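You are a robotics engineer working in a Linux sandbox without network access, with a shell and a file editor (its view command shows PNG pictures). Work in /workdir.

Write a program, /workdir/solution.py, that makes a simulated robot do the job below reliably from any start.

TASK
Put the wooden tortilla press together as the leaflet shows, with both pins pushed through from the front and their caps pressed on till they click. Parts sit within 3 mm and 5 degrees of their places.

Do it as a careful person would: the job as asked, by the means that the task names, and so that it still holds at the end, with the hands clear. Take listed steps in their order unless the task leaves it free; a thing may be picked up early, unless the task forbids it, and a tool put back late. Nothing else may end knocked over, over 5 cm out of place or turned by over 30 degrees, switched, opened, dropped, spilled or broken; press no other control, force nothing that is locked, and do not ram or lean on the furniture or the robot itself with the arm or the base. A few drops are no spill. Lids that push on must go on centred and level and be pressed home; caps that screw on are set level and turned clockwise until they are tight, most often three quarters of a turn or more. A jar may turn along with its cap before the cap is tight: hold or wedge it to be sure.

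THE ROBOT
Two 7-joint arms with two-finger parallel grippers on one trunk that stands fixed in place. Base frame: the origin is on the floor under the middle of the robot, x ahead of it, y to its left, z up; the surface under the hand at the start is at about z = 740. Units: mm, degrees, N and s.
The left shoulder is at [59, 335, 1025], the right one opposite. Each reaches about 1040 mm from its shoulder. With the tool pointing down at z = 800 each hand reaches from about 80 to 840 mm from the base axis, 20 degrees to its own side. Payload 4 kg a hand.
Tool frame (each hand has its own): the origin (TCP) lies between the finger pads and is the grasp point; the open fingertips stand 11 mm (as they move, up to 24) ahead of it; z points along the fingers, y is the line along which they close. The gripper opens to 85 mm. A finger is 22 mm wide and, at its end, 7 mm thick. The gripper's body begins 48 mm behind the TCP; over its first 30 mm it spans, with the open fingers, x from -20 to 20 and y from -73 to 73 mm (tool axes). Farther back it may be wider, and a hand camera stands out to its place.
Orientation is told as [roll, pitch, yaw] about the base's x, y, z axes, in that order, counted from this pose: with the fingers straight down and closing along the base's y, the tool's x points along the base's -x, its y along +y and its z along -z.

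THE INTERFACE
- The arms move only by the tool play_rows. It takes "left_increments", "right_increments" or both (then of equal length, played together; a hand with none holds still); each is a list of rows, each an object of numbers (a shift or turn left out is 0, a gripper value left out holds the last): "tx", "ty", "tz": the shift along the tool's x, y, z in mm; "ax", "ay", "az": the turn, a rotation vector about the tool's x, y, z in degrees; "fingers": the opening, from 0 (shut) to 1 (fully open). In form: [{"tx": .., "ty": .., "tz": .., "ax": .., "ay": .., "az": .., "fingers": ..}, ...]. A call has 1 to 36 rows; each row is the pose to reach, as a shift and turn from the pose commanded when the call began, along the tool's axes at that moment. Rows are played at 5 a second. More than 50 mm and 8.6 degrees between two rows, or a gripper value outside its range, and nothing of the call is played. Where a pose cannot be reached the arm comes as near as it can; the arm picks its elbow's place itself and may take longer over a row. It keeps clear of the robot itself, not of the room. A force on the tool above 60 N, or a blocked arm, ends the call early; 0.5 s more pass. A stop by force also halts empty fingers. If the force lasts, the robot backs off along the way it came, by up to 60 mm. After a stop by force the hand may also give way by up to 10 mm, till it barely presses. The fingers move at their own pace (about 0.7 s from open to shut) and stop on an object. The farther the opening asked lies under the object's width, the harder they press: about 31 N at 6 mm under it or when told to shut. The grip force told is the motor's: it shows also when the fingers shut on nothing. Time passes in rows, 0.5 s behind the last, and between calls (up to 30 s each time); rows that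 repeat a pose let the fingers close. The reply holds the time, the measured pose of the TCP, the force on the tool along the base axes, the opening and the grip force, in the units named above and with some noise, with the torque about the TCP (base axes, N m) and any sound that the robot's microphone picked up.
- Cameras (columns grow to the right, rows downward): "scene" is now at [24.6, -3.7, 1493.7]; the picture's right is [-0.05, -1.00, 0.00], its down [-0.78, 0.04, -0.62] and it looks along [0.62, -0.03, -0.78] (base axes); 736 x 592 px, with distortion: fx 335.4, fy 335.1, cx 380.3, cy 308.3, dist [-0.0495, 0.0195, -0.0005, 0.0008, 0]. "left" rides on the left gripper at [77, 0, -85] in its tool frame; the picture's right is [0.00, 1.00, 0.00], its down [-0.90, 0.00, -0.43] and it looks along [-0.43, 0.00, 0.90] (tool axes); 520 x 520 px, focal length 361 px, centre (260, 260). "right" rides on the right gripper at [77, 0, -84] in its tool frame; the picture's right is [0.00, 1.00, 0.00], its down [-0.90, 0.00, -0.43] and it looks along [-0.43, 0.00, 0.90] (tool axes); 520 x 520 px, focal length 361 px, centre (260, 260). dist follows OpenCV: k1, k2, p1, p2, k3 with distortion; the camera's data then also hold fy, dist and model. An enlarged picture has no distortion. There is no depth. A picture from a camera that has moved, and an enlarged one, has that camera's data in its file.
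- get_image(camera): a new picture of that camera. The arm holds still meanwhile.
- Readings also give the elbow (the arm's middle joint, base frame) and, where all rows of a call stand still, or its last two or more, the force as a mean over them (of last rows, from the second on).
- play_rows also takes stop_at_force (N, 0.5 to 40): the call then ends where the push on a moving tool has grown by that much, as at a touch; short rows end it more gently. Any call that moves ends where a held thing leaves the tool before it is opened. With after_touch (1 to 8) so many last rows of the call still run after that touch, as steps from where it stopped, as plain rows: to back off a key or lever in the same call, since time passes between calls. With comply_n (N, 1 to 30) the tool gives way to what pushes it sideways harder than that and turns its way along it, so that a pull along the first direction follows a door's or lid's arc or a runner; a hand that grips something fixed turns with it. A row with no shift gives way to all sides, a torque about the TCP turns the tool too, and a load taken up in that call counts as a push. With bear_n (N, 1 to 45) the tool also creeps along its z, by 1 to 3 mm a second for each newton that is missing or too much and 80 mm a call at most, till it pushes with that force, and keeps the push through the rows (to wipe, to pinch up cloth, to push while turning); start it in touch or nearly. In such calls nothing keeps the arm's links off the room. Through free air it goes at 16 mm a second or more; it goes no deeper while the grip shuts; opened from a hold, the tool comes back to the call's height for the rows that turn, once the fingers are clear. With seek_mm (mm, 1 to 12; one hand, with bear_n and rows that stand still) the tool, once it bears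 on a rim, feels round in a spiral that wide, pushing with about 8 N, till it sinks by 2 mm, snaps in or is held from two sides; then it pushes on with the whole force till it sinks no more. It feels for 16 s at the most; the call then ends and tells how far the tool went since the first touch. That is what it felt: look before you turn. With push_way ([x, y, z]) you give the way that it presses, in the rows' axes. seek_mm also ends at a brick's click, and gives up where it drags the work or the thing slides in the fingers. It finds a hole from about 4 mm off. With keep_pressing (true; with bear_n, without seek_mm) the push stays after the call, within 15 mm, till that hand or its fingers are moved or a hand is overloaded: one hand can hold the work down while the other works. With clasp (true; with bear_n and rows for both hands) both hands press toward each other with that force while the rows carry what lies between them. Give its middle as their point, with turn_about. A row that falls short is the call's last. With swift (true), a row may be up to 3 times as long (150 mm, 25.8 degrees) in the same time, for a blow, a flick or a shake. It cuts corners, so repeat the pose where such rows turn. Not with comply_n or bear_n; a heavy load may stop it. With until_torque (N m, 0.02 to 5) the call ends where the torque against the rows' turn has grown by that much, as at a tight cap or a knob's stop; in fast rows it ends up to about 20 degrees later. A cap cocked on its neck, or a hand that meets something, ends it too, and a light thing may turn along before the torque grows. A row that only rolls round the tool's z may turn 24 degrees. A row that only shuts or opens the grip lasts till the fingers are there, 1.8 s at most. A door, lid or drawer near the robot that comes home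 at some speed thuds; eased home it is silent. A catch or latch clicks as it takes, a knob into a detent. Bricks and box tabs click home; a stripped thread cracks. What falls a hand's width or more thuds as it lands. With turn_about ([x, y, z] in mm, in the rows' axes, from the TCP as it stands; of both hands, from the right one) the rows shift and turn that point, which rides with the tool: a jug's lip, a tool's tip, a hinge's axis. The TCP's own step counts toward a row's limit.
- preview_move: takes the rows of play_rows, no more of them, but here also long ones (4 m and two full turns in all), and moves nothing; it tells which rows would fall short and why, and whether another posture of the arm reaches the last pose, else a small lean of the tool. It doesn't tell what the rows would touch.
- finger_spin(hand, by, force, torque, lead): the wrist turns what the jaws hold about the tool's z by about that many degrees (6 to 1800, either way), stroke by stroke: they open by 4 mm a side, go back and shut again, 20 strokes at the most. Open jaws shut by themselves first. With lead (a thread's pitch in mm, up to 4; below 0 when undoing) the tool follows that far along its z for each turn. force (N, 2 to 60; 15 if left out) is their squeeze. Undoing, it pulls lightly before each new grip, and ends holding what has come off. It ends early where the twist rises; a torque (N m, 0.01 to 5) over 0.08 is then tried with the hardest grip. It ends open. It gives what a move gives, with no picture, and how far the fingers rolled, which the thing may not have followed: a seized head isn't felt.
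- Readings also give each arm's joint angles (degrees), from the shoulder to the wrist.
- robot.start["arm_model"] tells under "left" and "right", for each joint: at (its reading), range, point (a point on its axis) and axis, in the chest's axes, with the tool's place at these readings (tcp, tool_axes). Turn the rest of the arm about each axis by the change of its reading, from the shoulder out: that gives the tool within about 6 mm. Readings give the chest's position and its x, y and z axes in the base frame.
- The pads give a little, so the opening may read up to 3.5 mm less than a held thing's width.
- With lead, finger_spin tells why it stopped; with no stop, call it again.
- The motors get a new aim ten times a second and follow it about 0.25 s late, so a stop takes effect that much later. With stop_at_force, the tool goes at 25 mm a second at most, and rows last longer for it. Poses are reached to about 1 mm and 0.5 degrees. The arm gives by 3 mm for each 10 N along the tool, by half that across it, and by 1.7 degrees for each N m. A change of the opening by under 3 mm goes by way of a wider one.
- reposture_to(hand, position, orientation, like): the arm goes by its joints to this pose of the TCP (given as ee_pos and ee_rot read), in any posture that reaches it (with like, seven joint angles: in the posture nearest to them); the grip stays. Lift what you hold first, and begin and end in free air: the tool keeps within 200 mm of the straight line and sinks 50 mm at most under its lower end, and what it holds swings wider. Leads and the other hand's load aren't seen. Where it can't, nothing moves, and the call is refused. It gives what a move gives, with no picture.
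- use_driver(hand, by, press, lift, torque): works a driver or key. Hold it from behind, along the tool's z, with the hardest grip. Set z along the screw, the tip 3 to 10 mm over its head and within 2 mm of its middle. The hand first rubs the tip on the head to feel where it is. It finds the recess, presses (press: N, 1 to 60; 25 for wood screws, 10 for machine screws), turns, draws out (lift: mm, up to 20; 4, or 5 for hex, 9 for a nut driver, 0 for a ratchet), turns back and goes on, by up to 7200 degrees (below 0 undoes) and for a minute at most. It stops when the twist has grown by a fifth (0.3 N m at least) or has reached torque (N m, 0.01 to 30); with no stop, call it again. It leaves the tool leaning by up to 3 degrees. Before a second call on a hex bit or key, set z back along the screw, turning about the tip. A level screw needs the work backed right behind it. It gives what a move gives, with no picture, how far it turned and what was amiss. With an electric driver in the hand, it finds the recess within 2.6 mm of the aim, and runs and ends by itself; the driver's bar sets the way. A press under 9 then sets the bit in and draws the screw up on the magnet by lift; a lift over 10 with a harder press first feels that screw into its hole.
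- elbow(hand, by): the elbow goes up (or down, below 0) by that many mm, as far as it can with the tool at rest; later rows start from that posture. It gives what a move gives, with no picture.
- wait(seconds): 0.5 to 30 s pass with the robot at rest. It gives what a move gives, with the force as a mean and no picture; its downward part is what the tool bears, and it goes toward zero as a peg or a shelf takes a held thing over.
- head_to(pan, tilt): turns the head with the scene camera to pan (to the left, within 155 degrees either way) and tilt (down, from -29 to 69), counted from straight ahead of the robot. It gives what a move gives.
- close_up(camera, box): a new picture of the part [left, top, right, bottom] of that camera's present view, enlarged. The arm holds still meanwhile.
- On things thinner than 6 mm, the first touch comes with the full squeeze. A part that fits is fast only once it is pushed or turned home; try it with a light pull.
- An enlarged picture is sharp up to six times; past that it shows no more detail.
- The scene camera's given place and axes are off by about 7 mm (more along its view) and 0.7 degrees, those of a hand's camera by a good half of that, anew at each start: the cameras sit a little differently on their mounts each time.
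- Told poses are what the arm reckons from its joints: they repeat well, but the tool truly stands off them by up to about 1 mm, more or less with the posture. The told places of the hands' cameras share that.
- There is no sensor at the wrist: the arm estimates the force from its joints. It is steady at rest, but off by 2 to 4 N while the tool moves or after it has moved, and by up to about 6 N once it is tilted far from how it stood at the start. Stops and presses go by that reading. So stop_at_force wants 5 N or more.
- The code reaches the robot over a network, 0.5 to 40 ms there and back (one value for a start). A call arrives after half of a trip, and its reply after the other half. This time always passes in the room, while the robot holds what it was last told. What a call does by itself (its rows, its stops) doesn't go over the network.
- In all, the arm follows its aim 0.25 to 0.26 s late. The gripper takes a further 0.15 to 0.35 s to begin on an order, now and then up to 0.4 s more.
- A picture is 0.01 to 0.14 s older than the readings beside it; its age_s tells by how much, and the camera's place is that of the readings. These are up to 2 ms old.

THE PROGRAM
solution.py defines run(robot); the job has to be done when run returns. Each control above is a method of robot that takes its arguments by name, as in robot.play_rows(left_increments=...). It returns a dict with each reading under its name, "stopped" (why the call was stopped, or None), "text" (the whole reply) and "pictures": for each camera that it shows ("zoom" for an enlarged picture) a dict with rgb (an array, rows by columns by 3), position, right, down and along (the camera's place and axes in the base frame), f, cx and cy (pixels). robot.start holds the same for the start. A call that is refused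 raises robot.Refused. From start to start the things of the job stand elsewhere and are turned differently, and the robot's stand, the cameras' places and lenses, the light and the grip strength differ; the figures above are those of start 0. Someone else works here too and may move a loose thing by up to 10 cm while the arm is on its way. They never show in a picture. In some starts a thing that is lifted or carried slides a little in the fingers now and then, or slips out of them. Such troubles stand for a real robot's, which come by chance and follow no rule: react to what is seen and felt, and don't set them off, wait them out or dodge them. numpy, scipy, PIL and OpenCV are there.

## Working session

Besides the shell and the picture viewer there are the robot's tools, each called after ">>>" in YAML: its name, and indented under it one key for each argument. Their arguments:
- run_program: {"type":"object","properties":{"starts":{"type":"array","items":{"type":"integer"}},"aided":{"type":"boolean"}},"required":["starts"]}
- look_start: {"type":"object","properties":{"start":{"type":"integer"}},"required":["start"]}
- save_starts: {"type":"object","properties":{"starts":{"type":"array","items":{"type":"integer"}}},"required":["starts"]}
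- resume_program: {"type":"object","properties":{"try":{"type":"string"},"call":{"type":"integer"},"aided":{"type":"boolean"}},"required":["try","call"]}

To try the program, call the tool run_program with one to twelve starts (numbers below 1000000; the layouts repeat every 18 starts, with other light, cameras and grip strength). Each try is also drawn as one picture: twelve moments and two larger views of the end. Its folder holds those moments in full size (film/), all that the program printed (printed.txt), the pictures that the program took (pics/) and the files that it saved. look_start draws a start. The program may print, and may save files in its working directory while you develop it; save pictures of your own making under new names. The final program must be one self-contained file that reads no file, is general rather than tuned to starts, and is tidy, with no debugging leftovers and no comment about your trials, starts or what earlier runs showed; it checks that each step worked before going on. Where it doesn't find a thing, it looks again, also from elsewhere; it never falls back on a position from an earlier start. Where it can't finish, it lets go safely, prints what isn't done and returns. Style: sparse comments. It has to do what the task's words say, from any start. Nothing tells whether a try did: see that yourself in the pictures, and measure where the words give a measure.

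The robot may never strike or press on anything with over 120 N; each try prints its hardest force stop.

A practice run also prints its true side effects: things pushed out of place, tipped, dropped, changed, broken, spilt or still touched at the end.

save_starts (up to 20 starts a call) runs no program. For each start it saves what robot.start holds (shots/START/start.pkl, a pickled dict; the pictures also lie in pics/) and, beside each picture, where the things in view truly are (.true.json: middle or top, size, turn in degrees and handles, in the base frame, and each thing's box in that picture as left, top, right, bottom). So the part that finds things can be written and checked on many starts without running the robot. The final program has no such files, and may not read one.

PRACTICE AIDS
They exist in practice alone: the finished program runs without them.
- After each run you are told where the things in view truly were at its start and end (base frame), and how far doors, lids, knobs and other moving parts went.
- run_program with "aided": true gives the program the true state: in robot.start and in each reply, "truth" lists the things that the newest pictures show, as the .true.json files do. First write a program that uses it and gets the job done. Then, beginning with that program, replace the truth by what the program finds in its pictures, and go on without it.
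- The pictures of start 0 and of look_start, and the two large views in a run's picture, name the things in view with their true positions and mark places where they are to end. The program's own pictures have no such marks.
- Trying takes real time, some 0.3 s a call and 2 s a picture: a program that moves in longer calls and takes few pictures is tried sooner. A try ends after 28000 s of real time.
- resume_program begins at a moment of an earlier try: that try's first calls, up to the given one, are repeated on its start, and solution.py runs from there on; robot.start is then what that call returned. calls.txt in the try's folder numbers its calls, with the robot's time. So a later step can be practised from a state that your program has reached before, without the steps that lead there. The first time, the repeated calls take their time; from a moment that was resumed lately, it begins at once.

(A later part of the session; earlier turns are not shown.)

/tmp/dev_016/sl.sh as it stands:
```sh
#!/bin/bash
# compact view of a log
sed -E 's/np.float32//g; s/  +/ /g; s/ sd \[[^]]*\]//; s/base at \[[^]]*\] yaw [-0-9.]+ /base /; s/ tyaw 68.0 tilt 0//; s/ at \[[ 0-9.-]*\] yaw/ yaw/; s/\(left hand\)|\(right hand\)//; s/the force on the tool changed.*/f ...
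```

```bash
cd /workdir/dev; sed -n 301,600p h_job.py; cat x_log.py x_extra.py
```

```text
        hand.move(hand.escape[0], pace=20)
        if hand.move(stance.tool, pace=5, touch=12):
            raise Trouble("the fingers met something on their way down")

    def cradled(self, thing):
        rest = self.bench.rest
        return thing.kind is CAP and rest.local is not None and any(
            np.linalg.norm(thing.pose[:3, 3] - (rest.pose @ cradle)[:3, 3]) < 12 for cradle in CRADLES[CAP])

    def uncradle(self, cap):
        """A cradle lets the fingers reach only the top half of a cap, so the cap is slid out of it first."""
        site = Site(self.bench, cap, cap.pose, [5 * Z], taken=True, level=True)
        plan = best_plan(cap, itertools.product(self.hands, SHALLOW_GRIPS), site, [(site, None)], self.setbacks)
        if plan is None:
            raise Trouble("no hand reaches the cap")
        hand, stance = plan.hand, self.come_over(plan)
        if stance:
            self.reach_down(hand, stance)
            hand.seize(cap, plan.grip)
            hand.escape, tool, ahead = stance.laden.poses, hand.pose, 25 * cap.pose[:3, 0] * (1, 1, 0)
            hand.move(shift(0, 0, 1.5) @ tool, shift(*ahead + 1.5 * Z) @ tool, shift(*ahead) @ tool, pace=4)
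            self.let_go(hand)

    def put_down(self, hand, stance):
        self.enter(hand, stance.laden)
        hand.escape = stance.laden.poses
        hand.move(shift(0, 0, 25) @ stance.tool, pace=15)
        hand.move(shift(0, 0, -1) @ stance.tool, pace=3, touch=8)
        hand.load.tumbled = False
        self.let_go(hand)

    def drag(self, thing):
        """Presses the shut fingertips on a thing that can't be gripped where it lies, and draws it aside."""
        hand, stance = plan_drag(self.bench, thing) or (None, None)
        LOG.note('DRAG', thing.kind.name, hand and (hand.name, stance.laden.poses[0][:3, 3] - stance.tool[:3, 3]))  #DEV
        if hand:
            self.park(self.bench.other(hand))
            hand.open_to(0)
            self.enter(hand, stance.empty)
            hand.escape = stance.empty.poses
            hand.move(hand.escape[0], pace=15)
            hand.move(shift(0, 0, -6) @ stance.tool, pace=2, touch=7)
            press = shift(0, 0, hand.pose[2, 3] - stance.tool[2, 3] - 1.5)
            hand.escape = stance.laden.poses[1:]
            try:
                hand.move(press @ stance.tool, press @ stance.laden.poses[0], pace=3)
            finally:
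                thing.lose()
            self.leave(hand)

    def draw_nearer(self):
        """Drags the press by a part that is pinned to it; tells whether that could be tried."""
        bench, start, offset = self.bench, self.base.pose, handier_shift(self.bench)
        part, pin = ("lever", "lever pin") if "lever" in self.filled else ("lid", "hinge pin")
        if pin not in self.filled or offset is None:
            return False
        handle, sites = self.filled[part], []
        for pose in (shift(*offset) @ start, start):
            self.base.put(pose)
            sites.append(Site(bench, handle, handle.pose, [Z], taken=True, level=True))
        holds = itertools.product(self.hands, handle.kind.grips)
        plan = best_plan(handle, holds, sites[1], [(sites[0], None)], self.setbacks)
        LOG.note('DRAW', offset, plan and (plan.hand.name, plan.cost))  #DEV
        if plan and (stance := self.come_over(plan)):
            hand = plan.hand
            self.reach_down(hand, stance)
            hand.shut_on(handle, plan.grip)
            before = hand.pose
            try:
                hand.move(shift(*offset) @ before, pace=5, touch=30)
            finally:
                self.base.put(shift(*(hand.pose - before)[:2, 3]) @ self.base.pose)
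                self.let_go(hand)
            self.sight(hand)
        return plan is not None

    # ------------------------------------------------------------ fitting parts

    def sight(self, hand):
        """Views of the press from a hand and from the head, by which the base's pose is brought up to date."""
        bench, base = self.bench, self.base
        views = [bench.look(hand.camera), bench.look(bench.scene, carry(base.pose, box((-150, 150), (-90, 90), (-30, 70))))]
        fit = bench.measure(views, {base: NUDGED}, jitters=PRESS_ERRORS)
        if fit.share[0] > 0.5:
            base.put(fit.poses[base])
            LOG.sight(bench, fit)  #DEV
        elif not bench.seek(base, [bench.look(bench.scene)], base.middle, 140, views):
            LOG.fit(bench, fit, 'rejected')  #DEV
            raise Trouble("the base is not where it was")
        return views

    def gauge(self, hand):
        """Measures where the base stands and how the load lies in the fingers, where it may have slid or swung."""
        bench, thing, views = self.bench, hand.load, self.sight(hand)

        def measure(spread, guess):
            fit = bench.measure(views, {thing: spread}, {thing: guess}, 5, PRESS_ERRORS)
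            fit.colours = bench.agreement(views[0], thing, hand.pose @ fit.poses[thing])[0]
            slide = displacement(thing.kind, fit.poses[thing], hand.hold)
            doubt = (spread is SLID) * (0.03 + 0.02 * min(slide, 6))
            fit.merit = fit.hits.sum() / (fit.count.sum() + 15) + 0.25 * fit.colours - doubt
            return fit

        best = firm = measure(HELD, hand.hold)
        if firm.hits[0, 0] < 0.8 * max(firm.count[0, 0], 12) or firm.quality < 0.72:
            down = unit(hand.pose[2, :3] * (-1, 0, -1))
            rivals = [measure(SLID, shift(*(slide * down)) @ about((0, 0, 12), turn(Y, swing)) @ hand.hold)
                      for slide in (0, 5, 10, 15, 20) for swing in (0, 7, -7, 15, -15)]
            best = max([firm, *rivals], key=lambda fit: fit.merit)
            LOG.note('   slid?', step_between(SAME, best.poses[thing] @ inv(hand.hold)), firm.merit, best.merit, best.quality, best.colours)  #DEV
        if best.quality < 0.45 and best.colours < 0.3:
            LOG.fit(bench, best, 'rejected')  #DEV
            raise Trouble(f"the {thing.kind.name} could not be made out in the fingers")
        if best is not firm:
            hand.hold = best.poses[thing]
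        bench.adopt(bench.measure(views, {self.base: NUDGED, thing: HELD}, {thing: hand.hold}, 3, PRESS_ERRORS))

    def install(self, hand, seat, stance):
        """Carries the load to its seat, fits it, lets go and checks how it sits."""
        thing, other = hand.load, self.bench.other(hand)
        for _ in range(3):
            planned = self.base.pose
            self.enter(hand, stance.laden)
            self.gauge(hand)
            if not moved(BASE, self.base.pose, planned):
                break
            stance = seat_site(self.bench, thing, seat).stance(hand, hand.grip)
            if stance is None:
                raise Trouble(f"the {seat.name} can no longer be reached with this grip")
        else:
            raise Trouble("the base keeps moving")
        fitting = Fitting(self, hand, seat, inv(planned) @ stance.tool @ inv(hand.grip.pose))
        if seat.kind is CAP:
            other.open_to(0)
            self.enter(other, stance.backing.empty)
            fitting.cap([inv(planned) @ T for T in (stance.backing.tool, *stance.backing.empty.poses)])
            self.filled[seat.name] = thing
        else:
            {LID: fitting.lay, LEVER: fitting.lay, PIN: fitting.pin}.get(seat.kind, fitting.sink)()
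        thing.tumbled = True
        try:
            self.let_go(hand, self.base if seat.kind is CAP else None)
        finally:
            self.leave(other)
        if seat.kind is not CAP and not self.verify(hand, thing, seat):
            raise Trouble(f"the {seat.name} does not sit right")

    def verify(self, hand, thing, seat):
        """Measures a part in its seat, and counts the seat as filled if it sits right."""
        guess = inv(self.base.pose) @ thing.pose
        thing.put(thing.pose, self.base)
        try:
            views = self.sight(hand)
            guesses = [guess, nearest_alike(seat.kind, seat.pose, guess)]
            guesses += [guess @ shift(-out) for out in (5, 10, 15) if seat.kind is PIN]
            fit = max((self.bench.measure(views, {self.base: NUDGED, thing: IN_SEAT}, {thing: guess}, 5, PRESS_ERRORS)
                       for guess in guesses), key=lambda fit: fit.share[1])
            self.bench.adopt(fit)
            LOG.note('VERIFY', seat.name, *misfit(seat, thing.local), fit.share[1], fit.count[:, 1].sum())  #DEV
            if sits(seat, thing.local) and (fit.share[1] > 0.45 or fit.count[:, 1].sum() < 15):
                self.filled[seat.name] = thing
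        finally:
            if seat.name not in self.filled:
                thing.put(thing.pose)
        return seat.name in self.filled

    def advance(self, seat):
        """Takes one step towards filling the seat."""
        bench = self.bench
        parts = [thing for thing in bench.things if thing.kind is seat.kind and thing.parent is None]
        for thing in parts:
            if thing.local is None:
                self.find(thing)
        parts = [thing for thing in parts if thing is self.begun] or parts
        if all(map(self.cradled, parts)):
            self.begun = min(parts, key=lambda cap: abs(cap.middle[1]))
            return self.uncradle(self.begun)
        plans = [plan_transfer(bench, thing, self.source(thing), seat_site(bench, thing, seat), self.setbacks)
                 for thing in parts if not self.cradled(thing)]
        plan = min(filter(None, plans), key=lambda plan: plan.cost, default=None)
        if (plan is None or last_move(plan).target.cost > 7) and self.draw_nearer():
            return
        if plan is None:
            self.begun = None
            self.loosen(parts[0])
            raise Trouble(f"there was no way to bring the {seat.name} to its seat")
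        LOG.note('PLAN', seat.name, plan.hand.name, plan.cost, 'tilts', tilt(plan.source.tool), tilt(plan.target.tool), 'grip', plan.grip.pose[:3, 3], plan.grip.pose[:3, 0], 'via' * bool(plan.onward))  #DEV
        self.carry_out(plan, seat)

    def loosen(self, thing):
        """Takes a closer look at a thing that no grip suits; then moves a neighbour away, or else the thing itself."""
        bench, before = self.bench, thing.pose
        if hand := self.peer(thing.middle, 260):
            self.examine(thing, hand)
        if thing.local is None or moved(thing.kind, thing.pose, before):
            return
        for other in bench.known(thing):
            if other.parent is None and clearance(thing.kind.shape, before, other.kind.shape, other.pose, 45) < 45:
                holds = list(itertools.product(self.hands, other.kind.grips))
                poses = itertools.islice(spare_poses(bench, other), 20) if holds and not other.kind.round else ()
                goals = [(Site(bench, other, pose), None) for pose in poses]
                if goals and (plan := best_plan(other, holds, self.source(other), goals, self.setbacks)):
                    return self.carry_out(plan)
        self.drag(thing)

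    def carry_out(self, plan, seat=None):
        thing, hand = plan.thing, plan.hand
        self.begun, stance = thing, self.come_over(plan)
        if stance is None:
            return
        if seat and seat.kind is not CAP and self.bench.seat_under(seat.kind, thing.pose) is seat:
            if self.setbacks[seat.name] < 3 and self.verify(hand, thing, seat):
                return
        self.reach_down(hand, stance)
        hand.seize(thing, plan.grip)
        hand.escape = stance.laden.poses
        self.leave(hand)
        if plan.onward or not seat:
            self.put_down(hand, plan.target)
        else:
            self.install(hand, seat, plan.target)

    # ------------------------------------------------------------ setbacks

    def unload(self, hand):
        """Puts what the hand holds down on a free part of the table."""
        thing = hand.load
        grip = Grip(inv(thing.local), hand.grip.width)
        self.park(self.bench.other(hand))
        for pose in spare_poses(self.bench, thing):
            if stance := Site(self.bench, thing, pose).stance(hand, grip):
                self.put_down(hand, stance)
                thing.tumbled = True
                return
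        raise Trouble(f"there is no room to put the {thing.kind.name} down")

    def lower_load(self, hand):
        """Sets the load down on whatever is under it."""
        hand.load.tumbled = True
        hand.move(shift(0, 0, TABLE - 2 - hand.load.corners[:, 2].min()) @ hand.pose, pace=4, touch=8)
        self.let_go(hand)

    def clear(self, last_resort):
        """Gets the hands clear and empty."""
        for hand in sorted(self.hands, key=lambda hand: hand.load is None):
            self.leave(hand)
            if hand.load and last_resort:
                self.lower_load(hand)
            if lowest(hand.pose, hand.width, hand.burden()) < CRUISE - 15:
                hand.move(aloft(hand, hand.pose, hand.width, hand.burden()), pace=20)
        for hand in self.hands:
            if hand.load:
                self.unload(hand)
        self.park(*self.hands[::-1 if last_resort else 1])

    def recover(self):
        for attempt in range(5):
            try:
                self.clear(last_resort=attempt > 2)
                if self.ready:
                    self.bench.review(self.bench.look(self.bench.scene))
                return
            except Trouble as trouble:
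                print(f"Setback while clearing: {trouble}.")
                LOG.note('TROUBLE in recovery', trouble)  #DEV

    def run(self):
        steps = Counter()
        while seat := next((seat for seat in SEATS if seat.name not in self.filled), None):
            steps[seat.name] += 1
            if steps[seat.name] > 16 or self.setbacks[seat.name] > 8:
                break
            try:
                if not self.ready:
                    self.prepare()
                self.advance(seat)
            except Trouble as trouble:
                print(f"Setback with the {seat.name}: {trouble}.")
                LOG.note('TROUBLE', trouble)  #DEV
                self.setbacks.update([self.tried, seat.name])
                self.recover()
        self.recover()
        missing = [seat.name for seat in SEATS if seat.name not in self.filled]
        print("Not done: " + ", ".join(missing) + "." if missing else "The press is assembled.")


def run(robot):
    Job(robot).run()


import os, pickle, time
np.set_printoptions(precision=2, suppress=True, linewidth=220)
class Log:
    def __init__(s): s.f = None; s.n = 0; s.truth = None; s.t0 = time.time(); s.link = None; s.pics = True; s.calls = 0; s.verbose = False
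    def note(s, *a):
        if s.f is None: s.f = open('log.txt', 'w')
        t = s.link.readings['time'] if s.link else 0
        print(f'[{s.calls} t{t:.0f}]', *[np.round(x, 2) if isinstance(x, float) else x for x in a], file=s.f, flush=True)
    def view(s, bench, view): s.n += 1; view.n = s.n; view.truth = s.truth
    def true_poses(s, kind, truth):
        out = []
        for t in truth or ():
            n = t['name'].split()[-1]
            if n == kind.name.split()[-1]: out.append(t)
        return out
    def fit(s, bench, fit, tag=''):
        parts = []
        for i, (thing, local) in enumerate(fit.poses.items()):
            P = local if thing.parent is None else thing.parent.pose @ local
            m = carry(P, thing.kind.shape.middle); txt = f'{thing.kind.name} at {m.round(1)} yaw {heading(P[:3,0]):.1f} dx {fit.x[6*i:6*i+6].round(1)} sd {fit.doubt[6*i:6*i+6].round(1)} sh {fit.share[i]:.2f}/{fit.count[:,i].sum():.0f}'
            tr = s.true_poses(thing.kind, getattr(fit.views[0], 'truth', None))
            if tr:
                t = min(tr, key=lambda t: np.linalg.norm(t['centre'] - m)); txt += f" ERR {(m - t['centre']).round(1)} tyaw {t['yaw']} tilt {t['tilt']}"
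            parts.append(txt)
        s.note('fit', tag, [f'{v.camera.name}{getattr(v,"n","")}' for v in fit.views], f'q {fit.quality:.2f}', (fit.hits.sum(1) / np.maximum(fit.count.sum(1), 1)).round(2), '\n      '.join(parts))
        if s.pics:
            os.makedirs('fits', exist_ok=True)
            for v, (pose, bodies) in zip(fit.views, fit.layout(fit.x)):
                im = np.ascontiguousarray(v.rgb[..., ::-1]).copy(); v.pose = pose; any_ = False
                for j, (sh, T) in enumerate(bodies):
                    p, w = outline(v, sh, T, fit.others + bodies[:j] + bodies[j + 1:])
                    for a, b in v.project(carry(T, p)): any_ = True; cv2.circle(im, (int(a * 16), int(b * 16)), 14, (0, 0, 255) if tag else (0, 255, 0), -1, cv2.LINE_AA, 4)
                if any_: cv2.imwrite(f'fits/{getattr(v,"n",0):03d}_{v.camera.name}_{list(fit.poses)[0].kind.name.split()[-1]}{tag[:1]}.jpg', im)
    def sight(s, bench, fit):
        seated = [t for t in bench.known(bench.base) if t.parent is bench.base]
        s.note('   sight', fit.x[[0, 1, 5]].round(1), 'shares', ' '.join(f'{t.kind.name.split()[-1]}:{a:.2f}/{n:.0f}' for t, a, n in zip([bench.base] + seated, fit.share, fit.count.sum(0))))
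LOG = Log()
_call = Link.call
def _logged(self, control, **a):
    LOG.link = self
    try: r = _call(self, control, **a)
    except Trouble as t: LOG.note('REFUSED', t); raise
    LOG.calls += 1
    if r.get('truth') is not None: LOG.truth = r['truth']
    extra = [l for l in r['text'].split('\n') if l.startswith('heard') or 'out of reach' in l]
    if r.get('stopped') or extra: LOG.note('   !', control, r.get('stopped'), extra)
    return r
Link.call = _logged
import zlib, base64, traceback
cv2.setNumThreads(1)
RESUME = None
def hubs(b):
    for h in b.hands: h.hub = np.array([b.table.points[:, 0].min() + 200, 0.6 * h.arm.shoulder[1], TABLE])
def _dump(job):
    b = job.bench; T = b.things
    st = dict(LOG.start); st['pictures'] = {k: {**p, 'rgb': np.zeros_like(p['rgb'])} for k, p in st['pictures'].items()}
    d = dict(start=st, things=[(t.local, t.parent is b.base, t.tumbled, t.last_seen) for t in T], table=b.table.points, calls=LOG.calls, n=LOG.n,
             cams=[(c.mount, c.white) for c in (b.scene, b.hands[0].camera, b.hands[1].camera)], filled={k: T.index(t) for k, t in job.filled.items()},
             begun=job.begun and T.index(job.begun), readings={k: v for k, v in b.link.readings.items() if k != 'pictures'})
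    os.makedirs('state', exist_ok=True); open(f'state/{LOG.calls}.z', 'wb').write(zlib.compress(pickle.dumps(d)))
_advance = Job.advance
def _adv(self, seat):
    LOG.note('=== ADVANCE', seat.name, 'real', round(time.time() - LOG.t0), 'cpu', round(time.process_time())); _dump(self); return _advance(self, seat)
Job.advance = _adv
def run(robot):
    LOG.start = robot.start
    try:
        if RESUME:
            d = pickle.loads(zlib.decompress(base64.b64decode(RESUME))); LOG.start = d['start']; LOG.calls = d['calls']; LOG.n = d['n']
            class R:
                start = d['start']
                def __getattr__(s, k): return getattr(robot, k)
            job = Job(R()); b = job.bench; b.link.readings = d['readings']; b.table = Solid(d['table']); b.calibrated = True; hubs(b)
            for t, (l, p, tu, ls) in zip(b.things, d['things']): t.local, t.parent, t.tumbled, t.last_seen = l, b.base if p else None, tu, ls
            for c, (m, w) in zip((b.scene, b.hands[0].camera, b.hands[1].camera), d['cams']): c.mount, c.white = m, w
            job.filled = {k: b.things[i] for k, i in d['filled'].items()}; job.begun = d['begun'] and b.things[d['begun']]
            job.ready = True
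        else: job = Job(robot)
        job.run()
    except Exception:
        LOG.note(traceback.format_exc()); print(traceback.format_exc()[-900:])
    LOG.note('END real', round(time.time() - LOG.t0), 'cpu', round(time.process_time()))

# practice only: drops and misalignments to exercise the recovery
_rng = [None]; _drops = Counter()
def _chance(hand):
    if _rng[0] is None: _rng[0] = np.random.default_rng(int(abs(hand.link.robot.start['pictures']['scene']['position'][0]) * 1000 + hand.link.robot.start['pictures']['scene']['rgb'].sum()))
    return _rng[0]
P_DROP = {'hinge block': .3, 'lever post': .3, 'lid': .3, 'lever': .4, 'pin': .25, 'cap': .2}
_travel = Job.travel
def _drop(hand):
    rng = _chance(hand); v = rng.normal(0, 5, 2); kind = hand.load.kind; _drops[hand.load] += 1
    LOG.note('INJECT drop', kind.name, hand.load.middle)
    d = np.r_[v, 0] @ hand.pose[:3, :3]
    rows = [dict(tx=float(d[0] * i), ty=float(d[1] * i), tz=float(d[2] * i), fingers=(hand.grip.width + 6) / 85) for i in range(1, 6)]
    hand.link.call('play_rows', **{hand.name + '_increments': rows})
    hand.aim = hand.pose
    hand.command('play_rows', **{hand.name + '_increments': [{'fingers': 0.0}] * 3})
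def _trav(self, hand, posture, tool=None):
    rng = _chance(hand)
    if hand.load and not _drops[hand.load] and sum(_drops.values()) < 4 and not getattr(hand.load, 'spared', False):
        hand.load.spared = True
        if rng.random() < P_DROP[hand.load.kind.name]:
            f = rng.choice([0, 0, rng.random(), rng.random()])
            if f:
                stop = route(self.bench, hand, posture)[0]; q = hand.joints + f * (stop - hand.joints)
                if np.abs(q - hand.joints).max() > 3: hand.swing(q)
            _drop(hand)
    _travel(self, hand, posture, tool)
Job.travel = _trav
_go = Fitting.go
def _go2(self, *offsets, **k):
    rng = _chance(self.hand)
    if self.seat.kind in (BLOCK, POST) and len(offsets) == 2 and offsets[0] == (0, 0, 25) and not hasattr(self, 'off') and rng.random() < .4:
        a = rng.uniform(0, 6.3); self.off = rng.uniform(1.5, 3.2) * np.array([np.cos(a), np.sin(a), 0]); LOG.note('INJECT offset', self.off)
        offsets = [np.add(o, self.off) for o in offsets]
    return _go(self, *offsets, **k)
Fitting.go = _go2
```

```bash
cd /workdir/dev; cat st.py pv.py gset.py; cat t_search.py t_fall.py t_plan.py; ls ../runs | tail -30; ls ../runs/016*119*/state; ./sl.sh ../runs/016*119*/log.txt | tail -50 | cut -c1-220
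```

```text
import os; os.environ['OMP_NUM_THREADS']=os.environ['OPENBLAS_NUM_THREADS']='1'
from fake import *
import zlib
os.makedirs('/tmp/w',exist_ok=True); os.chdir('/tmp/w')
G=load('a_geo','b_parts','c_vis','c_search','d_kin','e_hand','f_bench','g_plan','h_job','x_log'); globals().update(G)
def state(run,calls):
    f,=glob.glob(f'/workdir/runs/{run}/state/{calls}.z'); d=pickle.loads(zlib.decompress(open(f,'rb').read()))
    class R: start=d['start']; Refused=Refused
    job=Job(R()); b=job.bench; b.link.readings=d['readings']; b.table=Solid(d['table']); b.calibrated=True; hubs(b)
    for t,(l,p,tu,ls) in zip(b.things,d['things']): t.local,t.parent,t.tumbled,t.last_seen=l,b.base if p else None,tu,ls
    for c,(m,w) in zip((b.scene,b.hands[0].camera,b.hands[1].camera),d['cams']): c.mount,c.white=m,w
    job.filled={k:b.things[i] for k,i in d['filled'].items()}; job.begun=d['begun'] and b.things[d['begun']]
    for h in b.hands: h.aim=h.pose
    return job,b
def picture(run,name):
    f,=glob.glob(f'/workdir/runs/{run}/pics/{name}*.png'); j=json.load(open(f[:-3]+'json')); j['rgb']=np.array(Image.open(f).convert('RGB')); return j
def overlay(v,bodies,u,w,r,size=640,gain=1.0):
    im=cv2.resize(np.clip(v.rgb[w-r:w+r,u-r:u+r]*gain,0,255).astype(np.uint8),(size,size),interpolation=cv2.INTER_CUBIC); k=size/2/r
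    for j,(sh,T) in enumerate(bodies):
        p,_=outline(v,sh,T,bodies[:j]+bodies[j+1:])
        for a,b in v.project(carry(T,p)): cv2.circle(im,(int(((a-u+r+.5)*k-.5)*16),int(((b-w+r+.5)*k-.5)*16)),20,(0,255,0),-1,cv2.LINE_AA,4)
    return im
import sys,glob,os,cv2,numpy as np
# usage: run:view[:u,v,r[,gain]][f]  (view number as in the log; suffix f = the fit overlay)
z=[]
for a in sys.argv[1:]:
    run,n,*c=a.split(':'); d=glob.glob(f'/workdir/runs/{run.replace("s","_start")}')[0]
    if n.endswith('f') or n.endswith('r'):
        fs=sorted(glob.glob(f'{d}/fits/{int(n[:-1]):03d}*')); f=fs[-1] if n[-1]=='r' else fs[0]
    else: f=d+'/pics/'+[f for f in sorted(os.listdir(d+'/pics')) if f.endswith('png') and f[:3]!='000'][int(n)-1]
    im=cv2.imread(f)
    if c:
        u,v,r,*g=map(float,c[0].split(',')); u,v,r=int(u),int(v),int(r); im=cv2.resize(im[max(0,v-r):v+r,max(0,u-r):u+r],(480,480),interpolation=cv2.INTER_CUBIC)
        if g: im=np.clip(255*(im/255)**(1/g[0]),0,255).astype(np.uint8)
    else: im=cv2.resize(im,None,fx=480/im.shape[0],fy=480/im.shape[0],interpolation=cv2.INTER_AREA)
    z.append(im)
rows=[np.hstack(z[i:i+3]) for i in range(0,len(z),3)]; W=max(r.shape[1] for r in rows)
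cv2.imwrite('/tmp/a.png',np.vstack([np.pad(r,((0,0),(0,W-r.shape[1]),(0,0))) for r in rows]))
from st import *
import re
def cases(prefix):
    for d in sorted(glob.glob(f'/workdir/runs/{prefix}_start*')):
        run=d.split('/')[-1]; L=open(d+'/log.txt').read().split('\n'); pics=[f[:3] for f in sorted(os.listdir(d+'/pics')) if f.endswith('png') and f[:3]!='000']
        cur=None
        for i,l in enumerate(L):
            if 'ADVANCE' in l:
                if cur and cur['g']: yield cur
                c=int(l[1:].split()[0]); cur=None
            if 'PLAN' in l:
                m=re.search(r'PLAN (.*) (left|right) .* grip \[(.*?)\] \[(.*?)\]',l)
                cur=dict(run=run,c=c,seat=m[1],hand=m[2],p=np.fromstring(m[3],sep=' '),x=np.fromstring(m[4],sep=' '),g=[])
            m=re.match(r'\s+(.*?) at \[(.*?)\] .* ERR \[(.*?)\] tyaw (\S+) tilt (\S+)',l)
            if m and cur is not None and 'base at' in L[i-1]:
                ns=[pics[int(n)-1] for n in re.findall(r"'[a-z]+(\d+)'",L[i-1])]
                cur['g'].append(dict(pics=ns,true=np.fromstring(m[2],sep=' ')-np.fromstring(m[3],sep=' '),tilt=float(m[5]),verify='VERIFY' in L[i+1]))
        if cur and cur['g']: yield cur
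MOUNTS=pickle.load(open('/tmp/w/mounts.pkl','rb')) if os.path.exists('/tmp/w/mounts.pkl') else {}
def setup(case):
    job,b=state(case['run'],case['c'])
    for h in b.hands: h.camera.mount=MOUNTS.get((case['run'],h.name),h.camera.mount)
    pass; seat=next(s for s in SEATS if s.name==case['seat']); h=b.hands[case['hand']=='right']
    g=min(seat.kind.grips,key=lambda g:np.linalg.norm(g.pose[:3,3]-case['p'])+10*np.linalg.norm(g.pose[:3,0]-case['x']))
    free=[t for t in b.things if t.kind is seat.kind and t.parent is None]
    t=job.begun if job.begun in free else free[0]
    for o in free: o.local=None
    h.load,h.grip=t,g; t.parent,t.local=h,inv(g.pose); h.link.readings=dict(h.link.readings)
    return job,b,h,t,seat
def views_of(case,G_,b,h):
    vs=[View(picture(case['run'],n),c) for n,c in zip(G_['pics'],(h.camera,b.scene))]
    tool=vs[0].told@inv(h.camera.seat); P=h.arm.postures(tool); q=P[h.arm.strain(P).argmin()] if len(P) else h.joints
    setq(G,h,q,tool); h.link.readings[h.name+'_width']=h.grip.width+8*G_['verify']; setq(G,b.other(h),PARK)
    for v in vs: v.screens=[x for hh in b.hands for x in hh.bodies()[:1 if hh is v.camera.hand else None]]
    return vs
from lib import *
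G=load('a_geo','b_parts','c_vis','c_search'); globals().update(G)
class K:
    def __init__(s,shape,paints,twin,extra=()): s.shape=shape; s.pieces=list(zip(shape.solids,paints))+list(extra); s.twin=twin
caps=[(Solid(carry(T,CAP.corners)),'red') for T in CRADLES['cap']]
KS=dict(base=K(BASE,['wood'],1),lid=K(LID,['wood','wood','dark'],0),rest=K(REST,['pale'],0,caps),leaflet=K(LEAFLET,['any'],1),lever=K(LEVER,['wood']*2,0),post=K(POST,['dark'],1),block=K(BLOCK,['dark'],1))
ims=[]
for s in range(18):
    L=survey_log(s); TT=truths(G,s); v=View(L[0]['pic'],'scene')
    maps=paint_maps(v,table_colour(v))
    n,lab=cv2.connectedComponents((maps['table']>0).astype(np.uint8))
    p=v.project(box(np.arange(350,800,10),np.arange(-400,400,10),(TABLE,))).astype(int)
    k=np.bincount(lab[p[:,1],p[:,0]],minlength=2)[1:].argmax()+1
    hull=cv2.convexHull(np.argwhere(lab==k)[:,::-1].astype(np.int32))[:,0]
    table=Solid(np.vstack([v.at_height(hull,TABLE)+(0,0,dz) for dz in(-500,500)]))
    off=np.zeros_like(lab,np.uint8); cv2.fillConvexPoly(off,hull,1); maps['any']=maps['any']*off
    out=[]; bodies=[]; t0=time.time()
    for name in 'base lid rest leaflet lever post post block block'.split():
        kd=KS[name]
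        f=search(v,maps,kd,np.eye(4),TABLE,np.array([650,50,740.]),700,lambda g:table.gap(g)<-5)
        if not f: out.append(name+" NONE"); continue
        f.sort(key=lambda a:-a[0]); sc,T=f[0]
        sec=[a[0] for a in f if np.linalg.norm(carry(a[1],kd.shape.middle)-carry(T,kd.shape.middle))>40]
        err=min([(np.linalg.norm(carry(T,kd.shape.middle)-carry(U,kd.shape.middle)),min(apart(T,U)[1],apart(T@turn(Z,180),U)[1] if kd.twin else 999)) for m,U in TT if m==name],default=(0,0))
        out.append(f'{name[:3]} {sc:.2f}/{max(sec,default=0):.2f} {err[0]:.0f},{err[1]:.0f}')
        bodies.append((kd.shape,T))
        for so,pt in kd.pieces:
            m=silhouette(v,[(so,T)],3)
            for q in (maps if pt=='any' else (pt,'any')): maps[q][m]=0
    print(s,' | '.join(out),round(time.time()-t0,1))
    ims.append(draw(G,v,bodies)[120:460,60:680])
save(ims[:9],3)
from t_plan import *
LOG.note=lambda *a:None
def chain(job,b,t,seat):
    txt=''
    for rep in range(4):
        p=plan_transfer(b,t,job.source(t),seat_site(b,t,seat),Counter())
        if p is None: return txt+'NONE'
        txt+=f'{p.hand.name[0]}{p.cost:.1f}/{tilt(p.source.tool):.0f}>{tilt(p.target.tool):.0f} '
        if not p.onward: return txt
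        t.put(p.target.tool@inv(p.grip.pose))
    return txt+'LOOP'
def sample(seed):
    rng=np.random.default_rng(seed); s=rng.integers(18); b=mk(s); k=rng.choice([0,1,2,3,0,1,2,3,4,5,6,7,8,9])
    job=Job.__new__(Job); job.bench,job.base,job.hands=b,b.base,b.hands; b.calibrated=True
    for seat in SEATS[:k+1]:
        free=[t for t in b.things if t.kind is seat.kind and t.parent is None]; t=free[rng.integers(len(free))]
        if seat is not SEATS[k]: t.put(b.base.pose@seat.pose,b.base)
    kind=t.kind; a=t.middle; e=(b.base.pose@seat.pose)[:3,3]
    for i in range(500):
        f=0 if rng.random()<.6 else rng.random(); p=a+(e-a)*f+rng.normal(0,40,3)
        lying=kind.lyings[rng.integers(len(kind.lyings))]@kind.alike[rng.integers(len(kind.alike))]
        pose=levelled(kind,shift(*p)@turn(Z,rng.uniform(0,360))@lying@shift(*-kind.shape.middle)); on='table'
        for o in b.known(t):
            if o.kind in (BASE,REST,LID) and o.kind.shape.solids[0].gap(carry(inv(o.pose),[[p[0],p[1],o.middle[2]-(14 if o.kind is LID else 0)]]))[0]<0:
                z=carry(o.pose,o.kind.shape.solids[0].points)[:,2].max(); pose=shift(0,0,z-carry(pose,kind.shape.corners)[:,2].min())@pose; on=o.kind.name
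        gaps=[(clearance(kind.shape,shift(0,0,16*(on!='table'))@pose,o.kind.shape,o.pose,40) if o.kind.name==on else clearance(kind.shape,pose,o.kind.shape,o.pose,40),o.kind.name) for o in b.known(t)]
        if min(gaps)[0]>0 and b.table.gap(p[None]*(1,1,0)+TABLE*Z)[0]<-10: break
    t.put(pose); t.tumbled=True
    return job,b,t,seat,f'{seed} L{s} {seat.name} on {on} at {t.middle.round()} up {pose[2,:3].round(0)+0} gap {min(gaps)[0]:.0f} {min(gaps)[1]}:'
if __name__=='__main__':
  for seed in eval(sys.argv[1]):
    job,b,t,seat,txt=sample(seed); t0=time.time(); print(txt,chain(job,b,t,seat),f'({time.time()-t0:.0f}s)',flush=True)
import os; os.environ['OMP_NUM_THREADS']=os.environ['OPENBLAS_NUM_THREADS']='1'
from fake import *
os.chdir('/tmp/w')
G=load('a_geo','b_parts','c_vis','c_search','d_kin','e_hand','f_bench','g_plan','h_job','x_log'); globals().update(G)
def mk(s):
    b=Bench(Fake(s)); parked(G,b); L,P=pickle.load(open(f'/tmp/w/survey{s}.pkl','rb')); b.table=Solid(P); hubs(b)
    for t,l in zip(b.things,L): t.local=levelled(t.kind,l) if t.kind not in (PIN,CAP) else l
    k=9
    for kind in (PIN,CAP):
        for c in CRADLES[kind]: b.things[k].local=b.rest.pose@c@shift(21 if kind is CAP else 0); k+=1
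    if b.base.pose[0,1]<0: b.base.local=b.base.local@turn(Z,180)
    return b
if __name__=='__main__':
  for s in map(int,sys.argv[1:]):
    b=mk(s); out=[]; t0=time.time()
    for seat in SEATS:
        t1=time.time(); txt=''
        for rep in range(3):
            plans=[plan_transfer(b,t,Site(b,t,t.pose,taken=True),seat_site(b,t,seat),Counter()) for t in b.things if t.kind is seat.kind and t.parent is None]
            p=min([p for p in plans if p],key=lambda p:p.cost,default=None)
            if p is None: txt+='NONE'; t=[t for t in b.things if t.kind is seat.kind and t.parent is None][0]; break
            t=p.thing; txt+=f'{p.hand.name[0]}{p.cost:.1f}/{tilt(p.source.tool):.0f}>{tilt(p.target.tool):.0f}'+(f'b{tilt(p.target.backing.tool):.0f}' if p.target.backing else '')
            if not p.onward: break
            t.put(p.target.tool@inv(p.grip.pose)); txt+='+'
        t.put(b.base.pose@seat.pose,b.base); out.append(f'{txt} ({time.time()-t1:.0f})')
    print(s,f'yaw {heading(b.base.pose[:3,0]):.0f}',' | '.join(out),flush=True)
014_start4
014_start5
014_start6
014_start7
014_start8
014_start9
015_start0
015_start10
015_start12
015_start13
015_start14
015_start15
015_start16
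015_start17
015_start3
015_start5
015_start8
015_start9
016_start108
016_start109
016_start110
016_start111
016_start112
016_start113
016_start114
016_start115
016_start116
016_start117
016_start118
016_start119
118.z
139.z
156.z
184.z
212.z
240.z
268.z
296.z
324.z
33.z
352.z
57.z
79.z
94.z
[266 t698] TROUBLE a lid was not found
[268 t703] === ADVANCE lid real 1146 cpu 127
[269 t703] seek lid [0.47, 0.39, 0.37, 0.35, 0.34, 0.34, 0.34, 0.31, 0.31, 0.3, 0.26, 0.26, 0.2] None
[272 t703] seek lid [0.48, 0.39, 0.37, 0.37, 0.35, 0.32, 0.31, 0.31, 0.28, 0.27, 0.25, 0.25, 0.21] None
[275 t723] seek lid [0.45, 0.44, 0.35, 0.35, 0.32, 0.29, 0.28, 0.28, 0.27, 0.26, 0.26, 0.26, 0.44] None
[277 t735] seek lid [0.18, 0.15, 0.15, 0.14, 0.11, 0.11, 0.11, 0.1, 0.17] None
[279 t741] seek lid [] None
[281 t747] seek lid [] None
[285 t757] seek lid [] None
[288 t765] seek lid [0.11, 0.35] None
[292 t775] seek lid [0.36, 0.34, 0.33, 0.3, 0.3, 0.29, 0.28, 0.27, 0.26, 0.24, 0.24, 0.23, 0.27] None
[294 t780] seek lid [] None
[294 t780] TROUBLE a lid was not found
[296 t784] === ADVANCE lid real 1263 cpu 145
[297 t784] seek lid [0.47, 0.39, 0.37, 0.36, 0.34, 0.34, 0.34, 0.32, 0.31, 0.3, 0.26, 0.26, 0.2] None
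[300 t784] seek lid [0.48, 0.39, 0.37, 0.37, 0.35, 0.34, 0.31, 0.31, 0.28, 0.27, 0.27, 0.27, 0.21] None
[303 t804] seek lid [0.45, 0.44, 0.35, 0.34, 0.31, 0.29, 0.28, 0.28, 0.28, 0.26, 0.26, 0.26, 0.43] None
[305 t817] seek lid [0.18, 0.15, 0.15, 0.14, 0.11, 0.11, 0.11, 0.1, 0.16] None
[307 t822] seek lid [] None
[309 t829] seek lid [] None
[313 t839] seek lid [] None
[316 t847] seek lid [0.11, 0.34] None
[320 t858] seek lid [0.36, 0.33, 0.33, 0.31, 0.3, 0.29, 0.27, 0.27, 0.26, 0.24, 0.23, 0.23, 0.27] None
[322 t862] seek lid [] None
[322 t862] TROUBLE a lid was not found
[324 t866] === ADVANCE lid real 1377 cpu 164
[325 t866] seek lid [0.47, 0.39, 0.37, 0.36, 0.35, 0.34, 0.34, 0.32, 0.31, 0.3, 0.26, 0.26, 0.2] None
[328 t866] seek lid [0.48, 0.39, 0.37, 0.37, 0.34, 0.32, 0.31, 0.31, 0.27, 0.27, 0.26, 0.25, 0.2] None
[331 t886] seek lid [0.45, 0.44, 0.35, 0.35, 0.31, 0.29, 0.29, 0.28, 0.28, 0.26, 0.26, 0.26, 0.44] None
[333 t898] seek lid [0.17, 0.15, 0.14, 0.14, 0.11, 0.11, 0.11, 0.17] None
[335 t903] seek lid [] None
[337 t910] seek lid [] None
[341 t920] seek lid [] None
[344 t929] seek lid [0.11, 0.34] None
[348 t940] seek lid [0.37, 0.35, 0.34, 0.3, 0.29, 0.28, 0.28, 0.28, 0.26, 0.24, 0.24, 0.24, 0.27] None
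[350 t944] seek lid [] None
[350 t944] TROUBLE a lid was not found
[352 t949] === ADVANCE lid real 1493 cpu 181
[353 t949] seek lid [0.47, 0.39, 0.37, 0.36, 0.34, 0.34, 0.34, 0.32, 0.31, 0.3, 0.26, 0.26, 0.2] None
[356 t949] seek lid [0.48, 0.39, 0.37, 0.37, 0.34, 0.32, 0.31, 0.31, 0.28, 0.27, 0.27, 0.27, 0.2] None
[359 t969] seek lid [0.45, 0.44, 0.35, 0.34, 0.31, 0.29, 0.29, 0.28, 0.28, 0.26, 0.26, 0.25, 0.41] None
[361 t981] seek lid [0.17, 0.15, 0.14, 0.14, 0.11, 0.11, 0.11, 0.17] None
[363 t987] seek lid [] None
[365 t993] seek lid [] None
[369 t1003] seek lid [] None
[372 t1011] seek lid [0.11, 0.45] None
[376 t1021] seek lid [0.37, 0.35, 0.34, 0.32, 0.31, 0.28, 0.28, 0.28, 0.26, 0.26, 0.24, 0.24, 0.28] None
[378 t1025] seek lid [] None
[378 t1025] TROUBLE a lid was not found
[381 t1030] END real 1611 cpu 200
```

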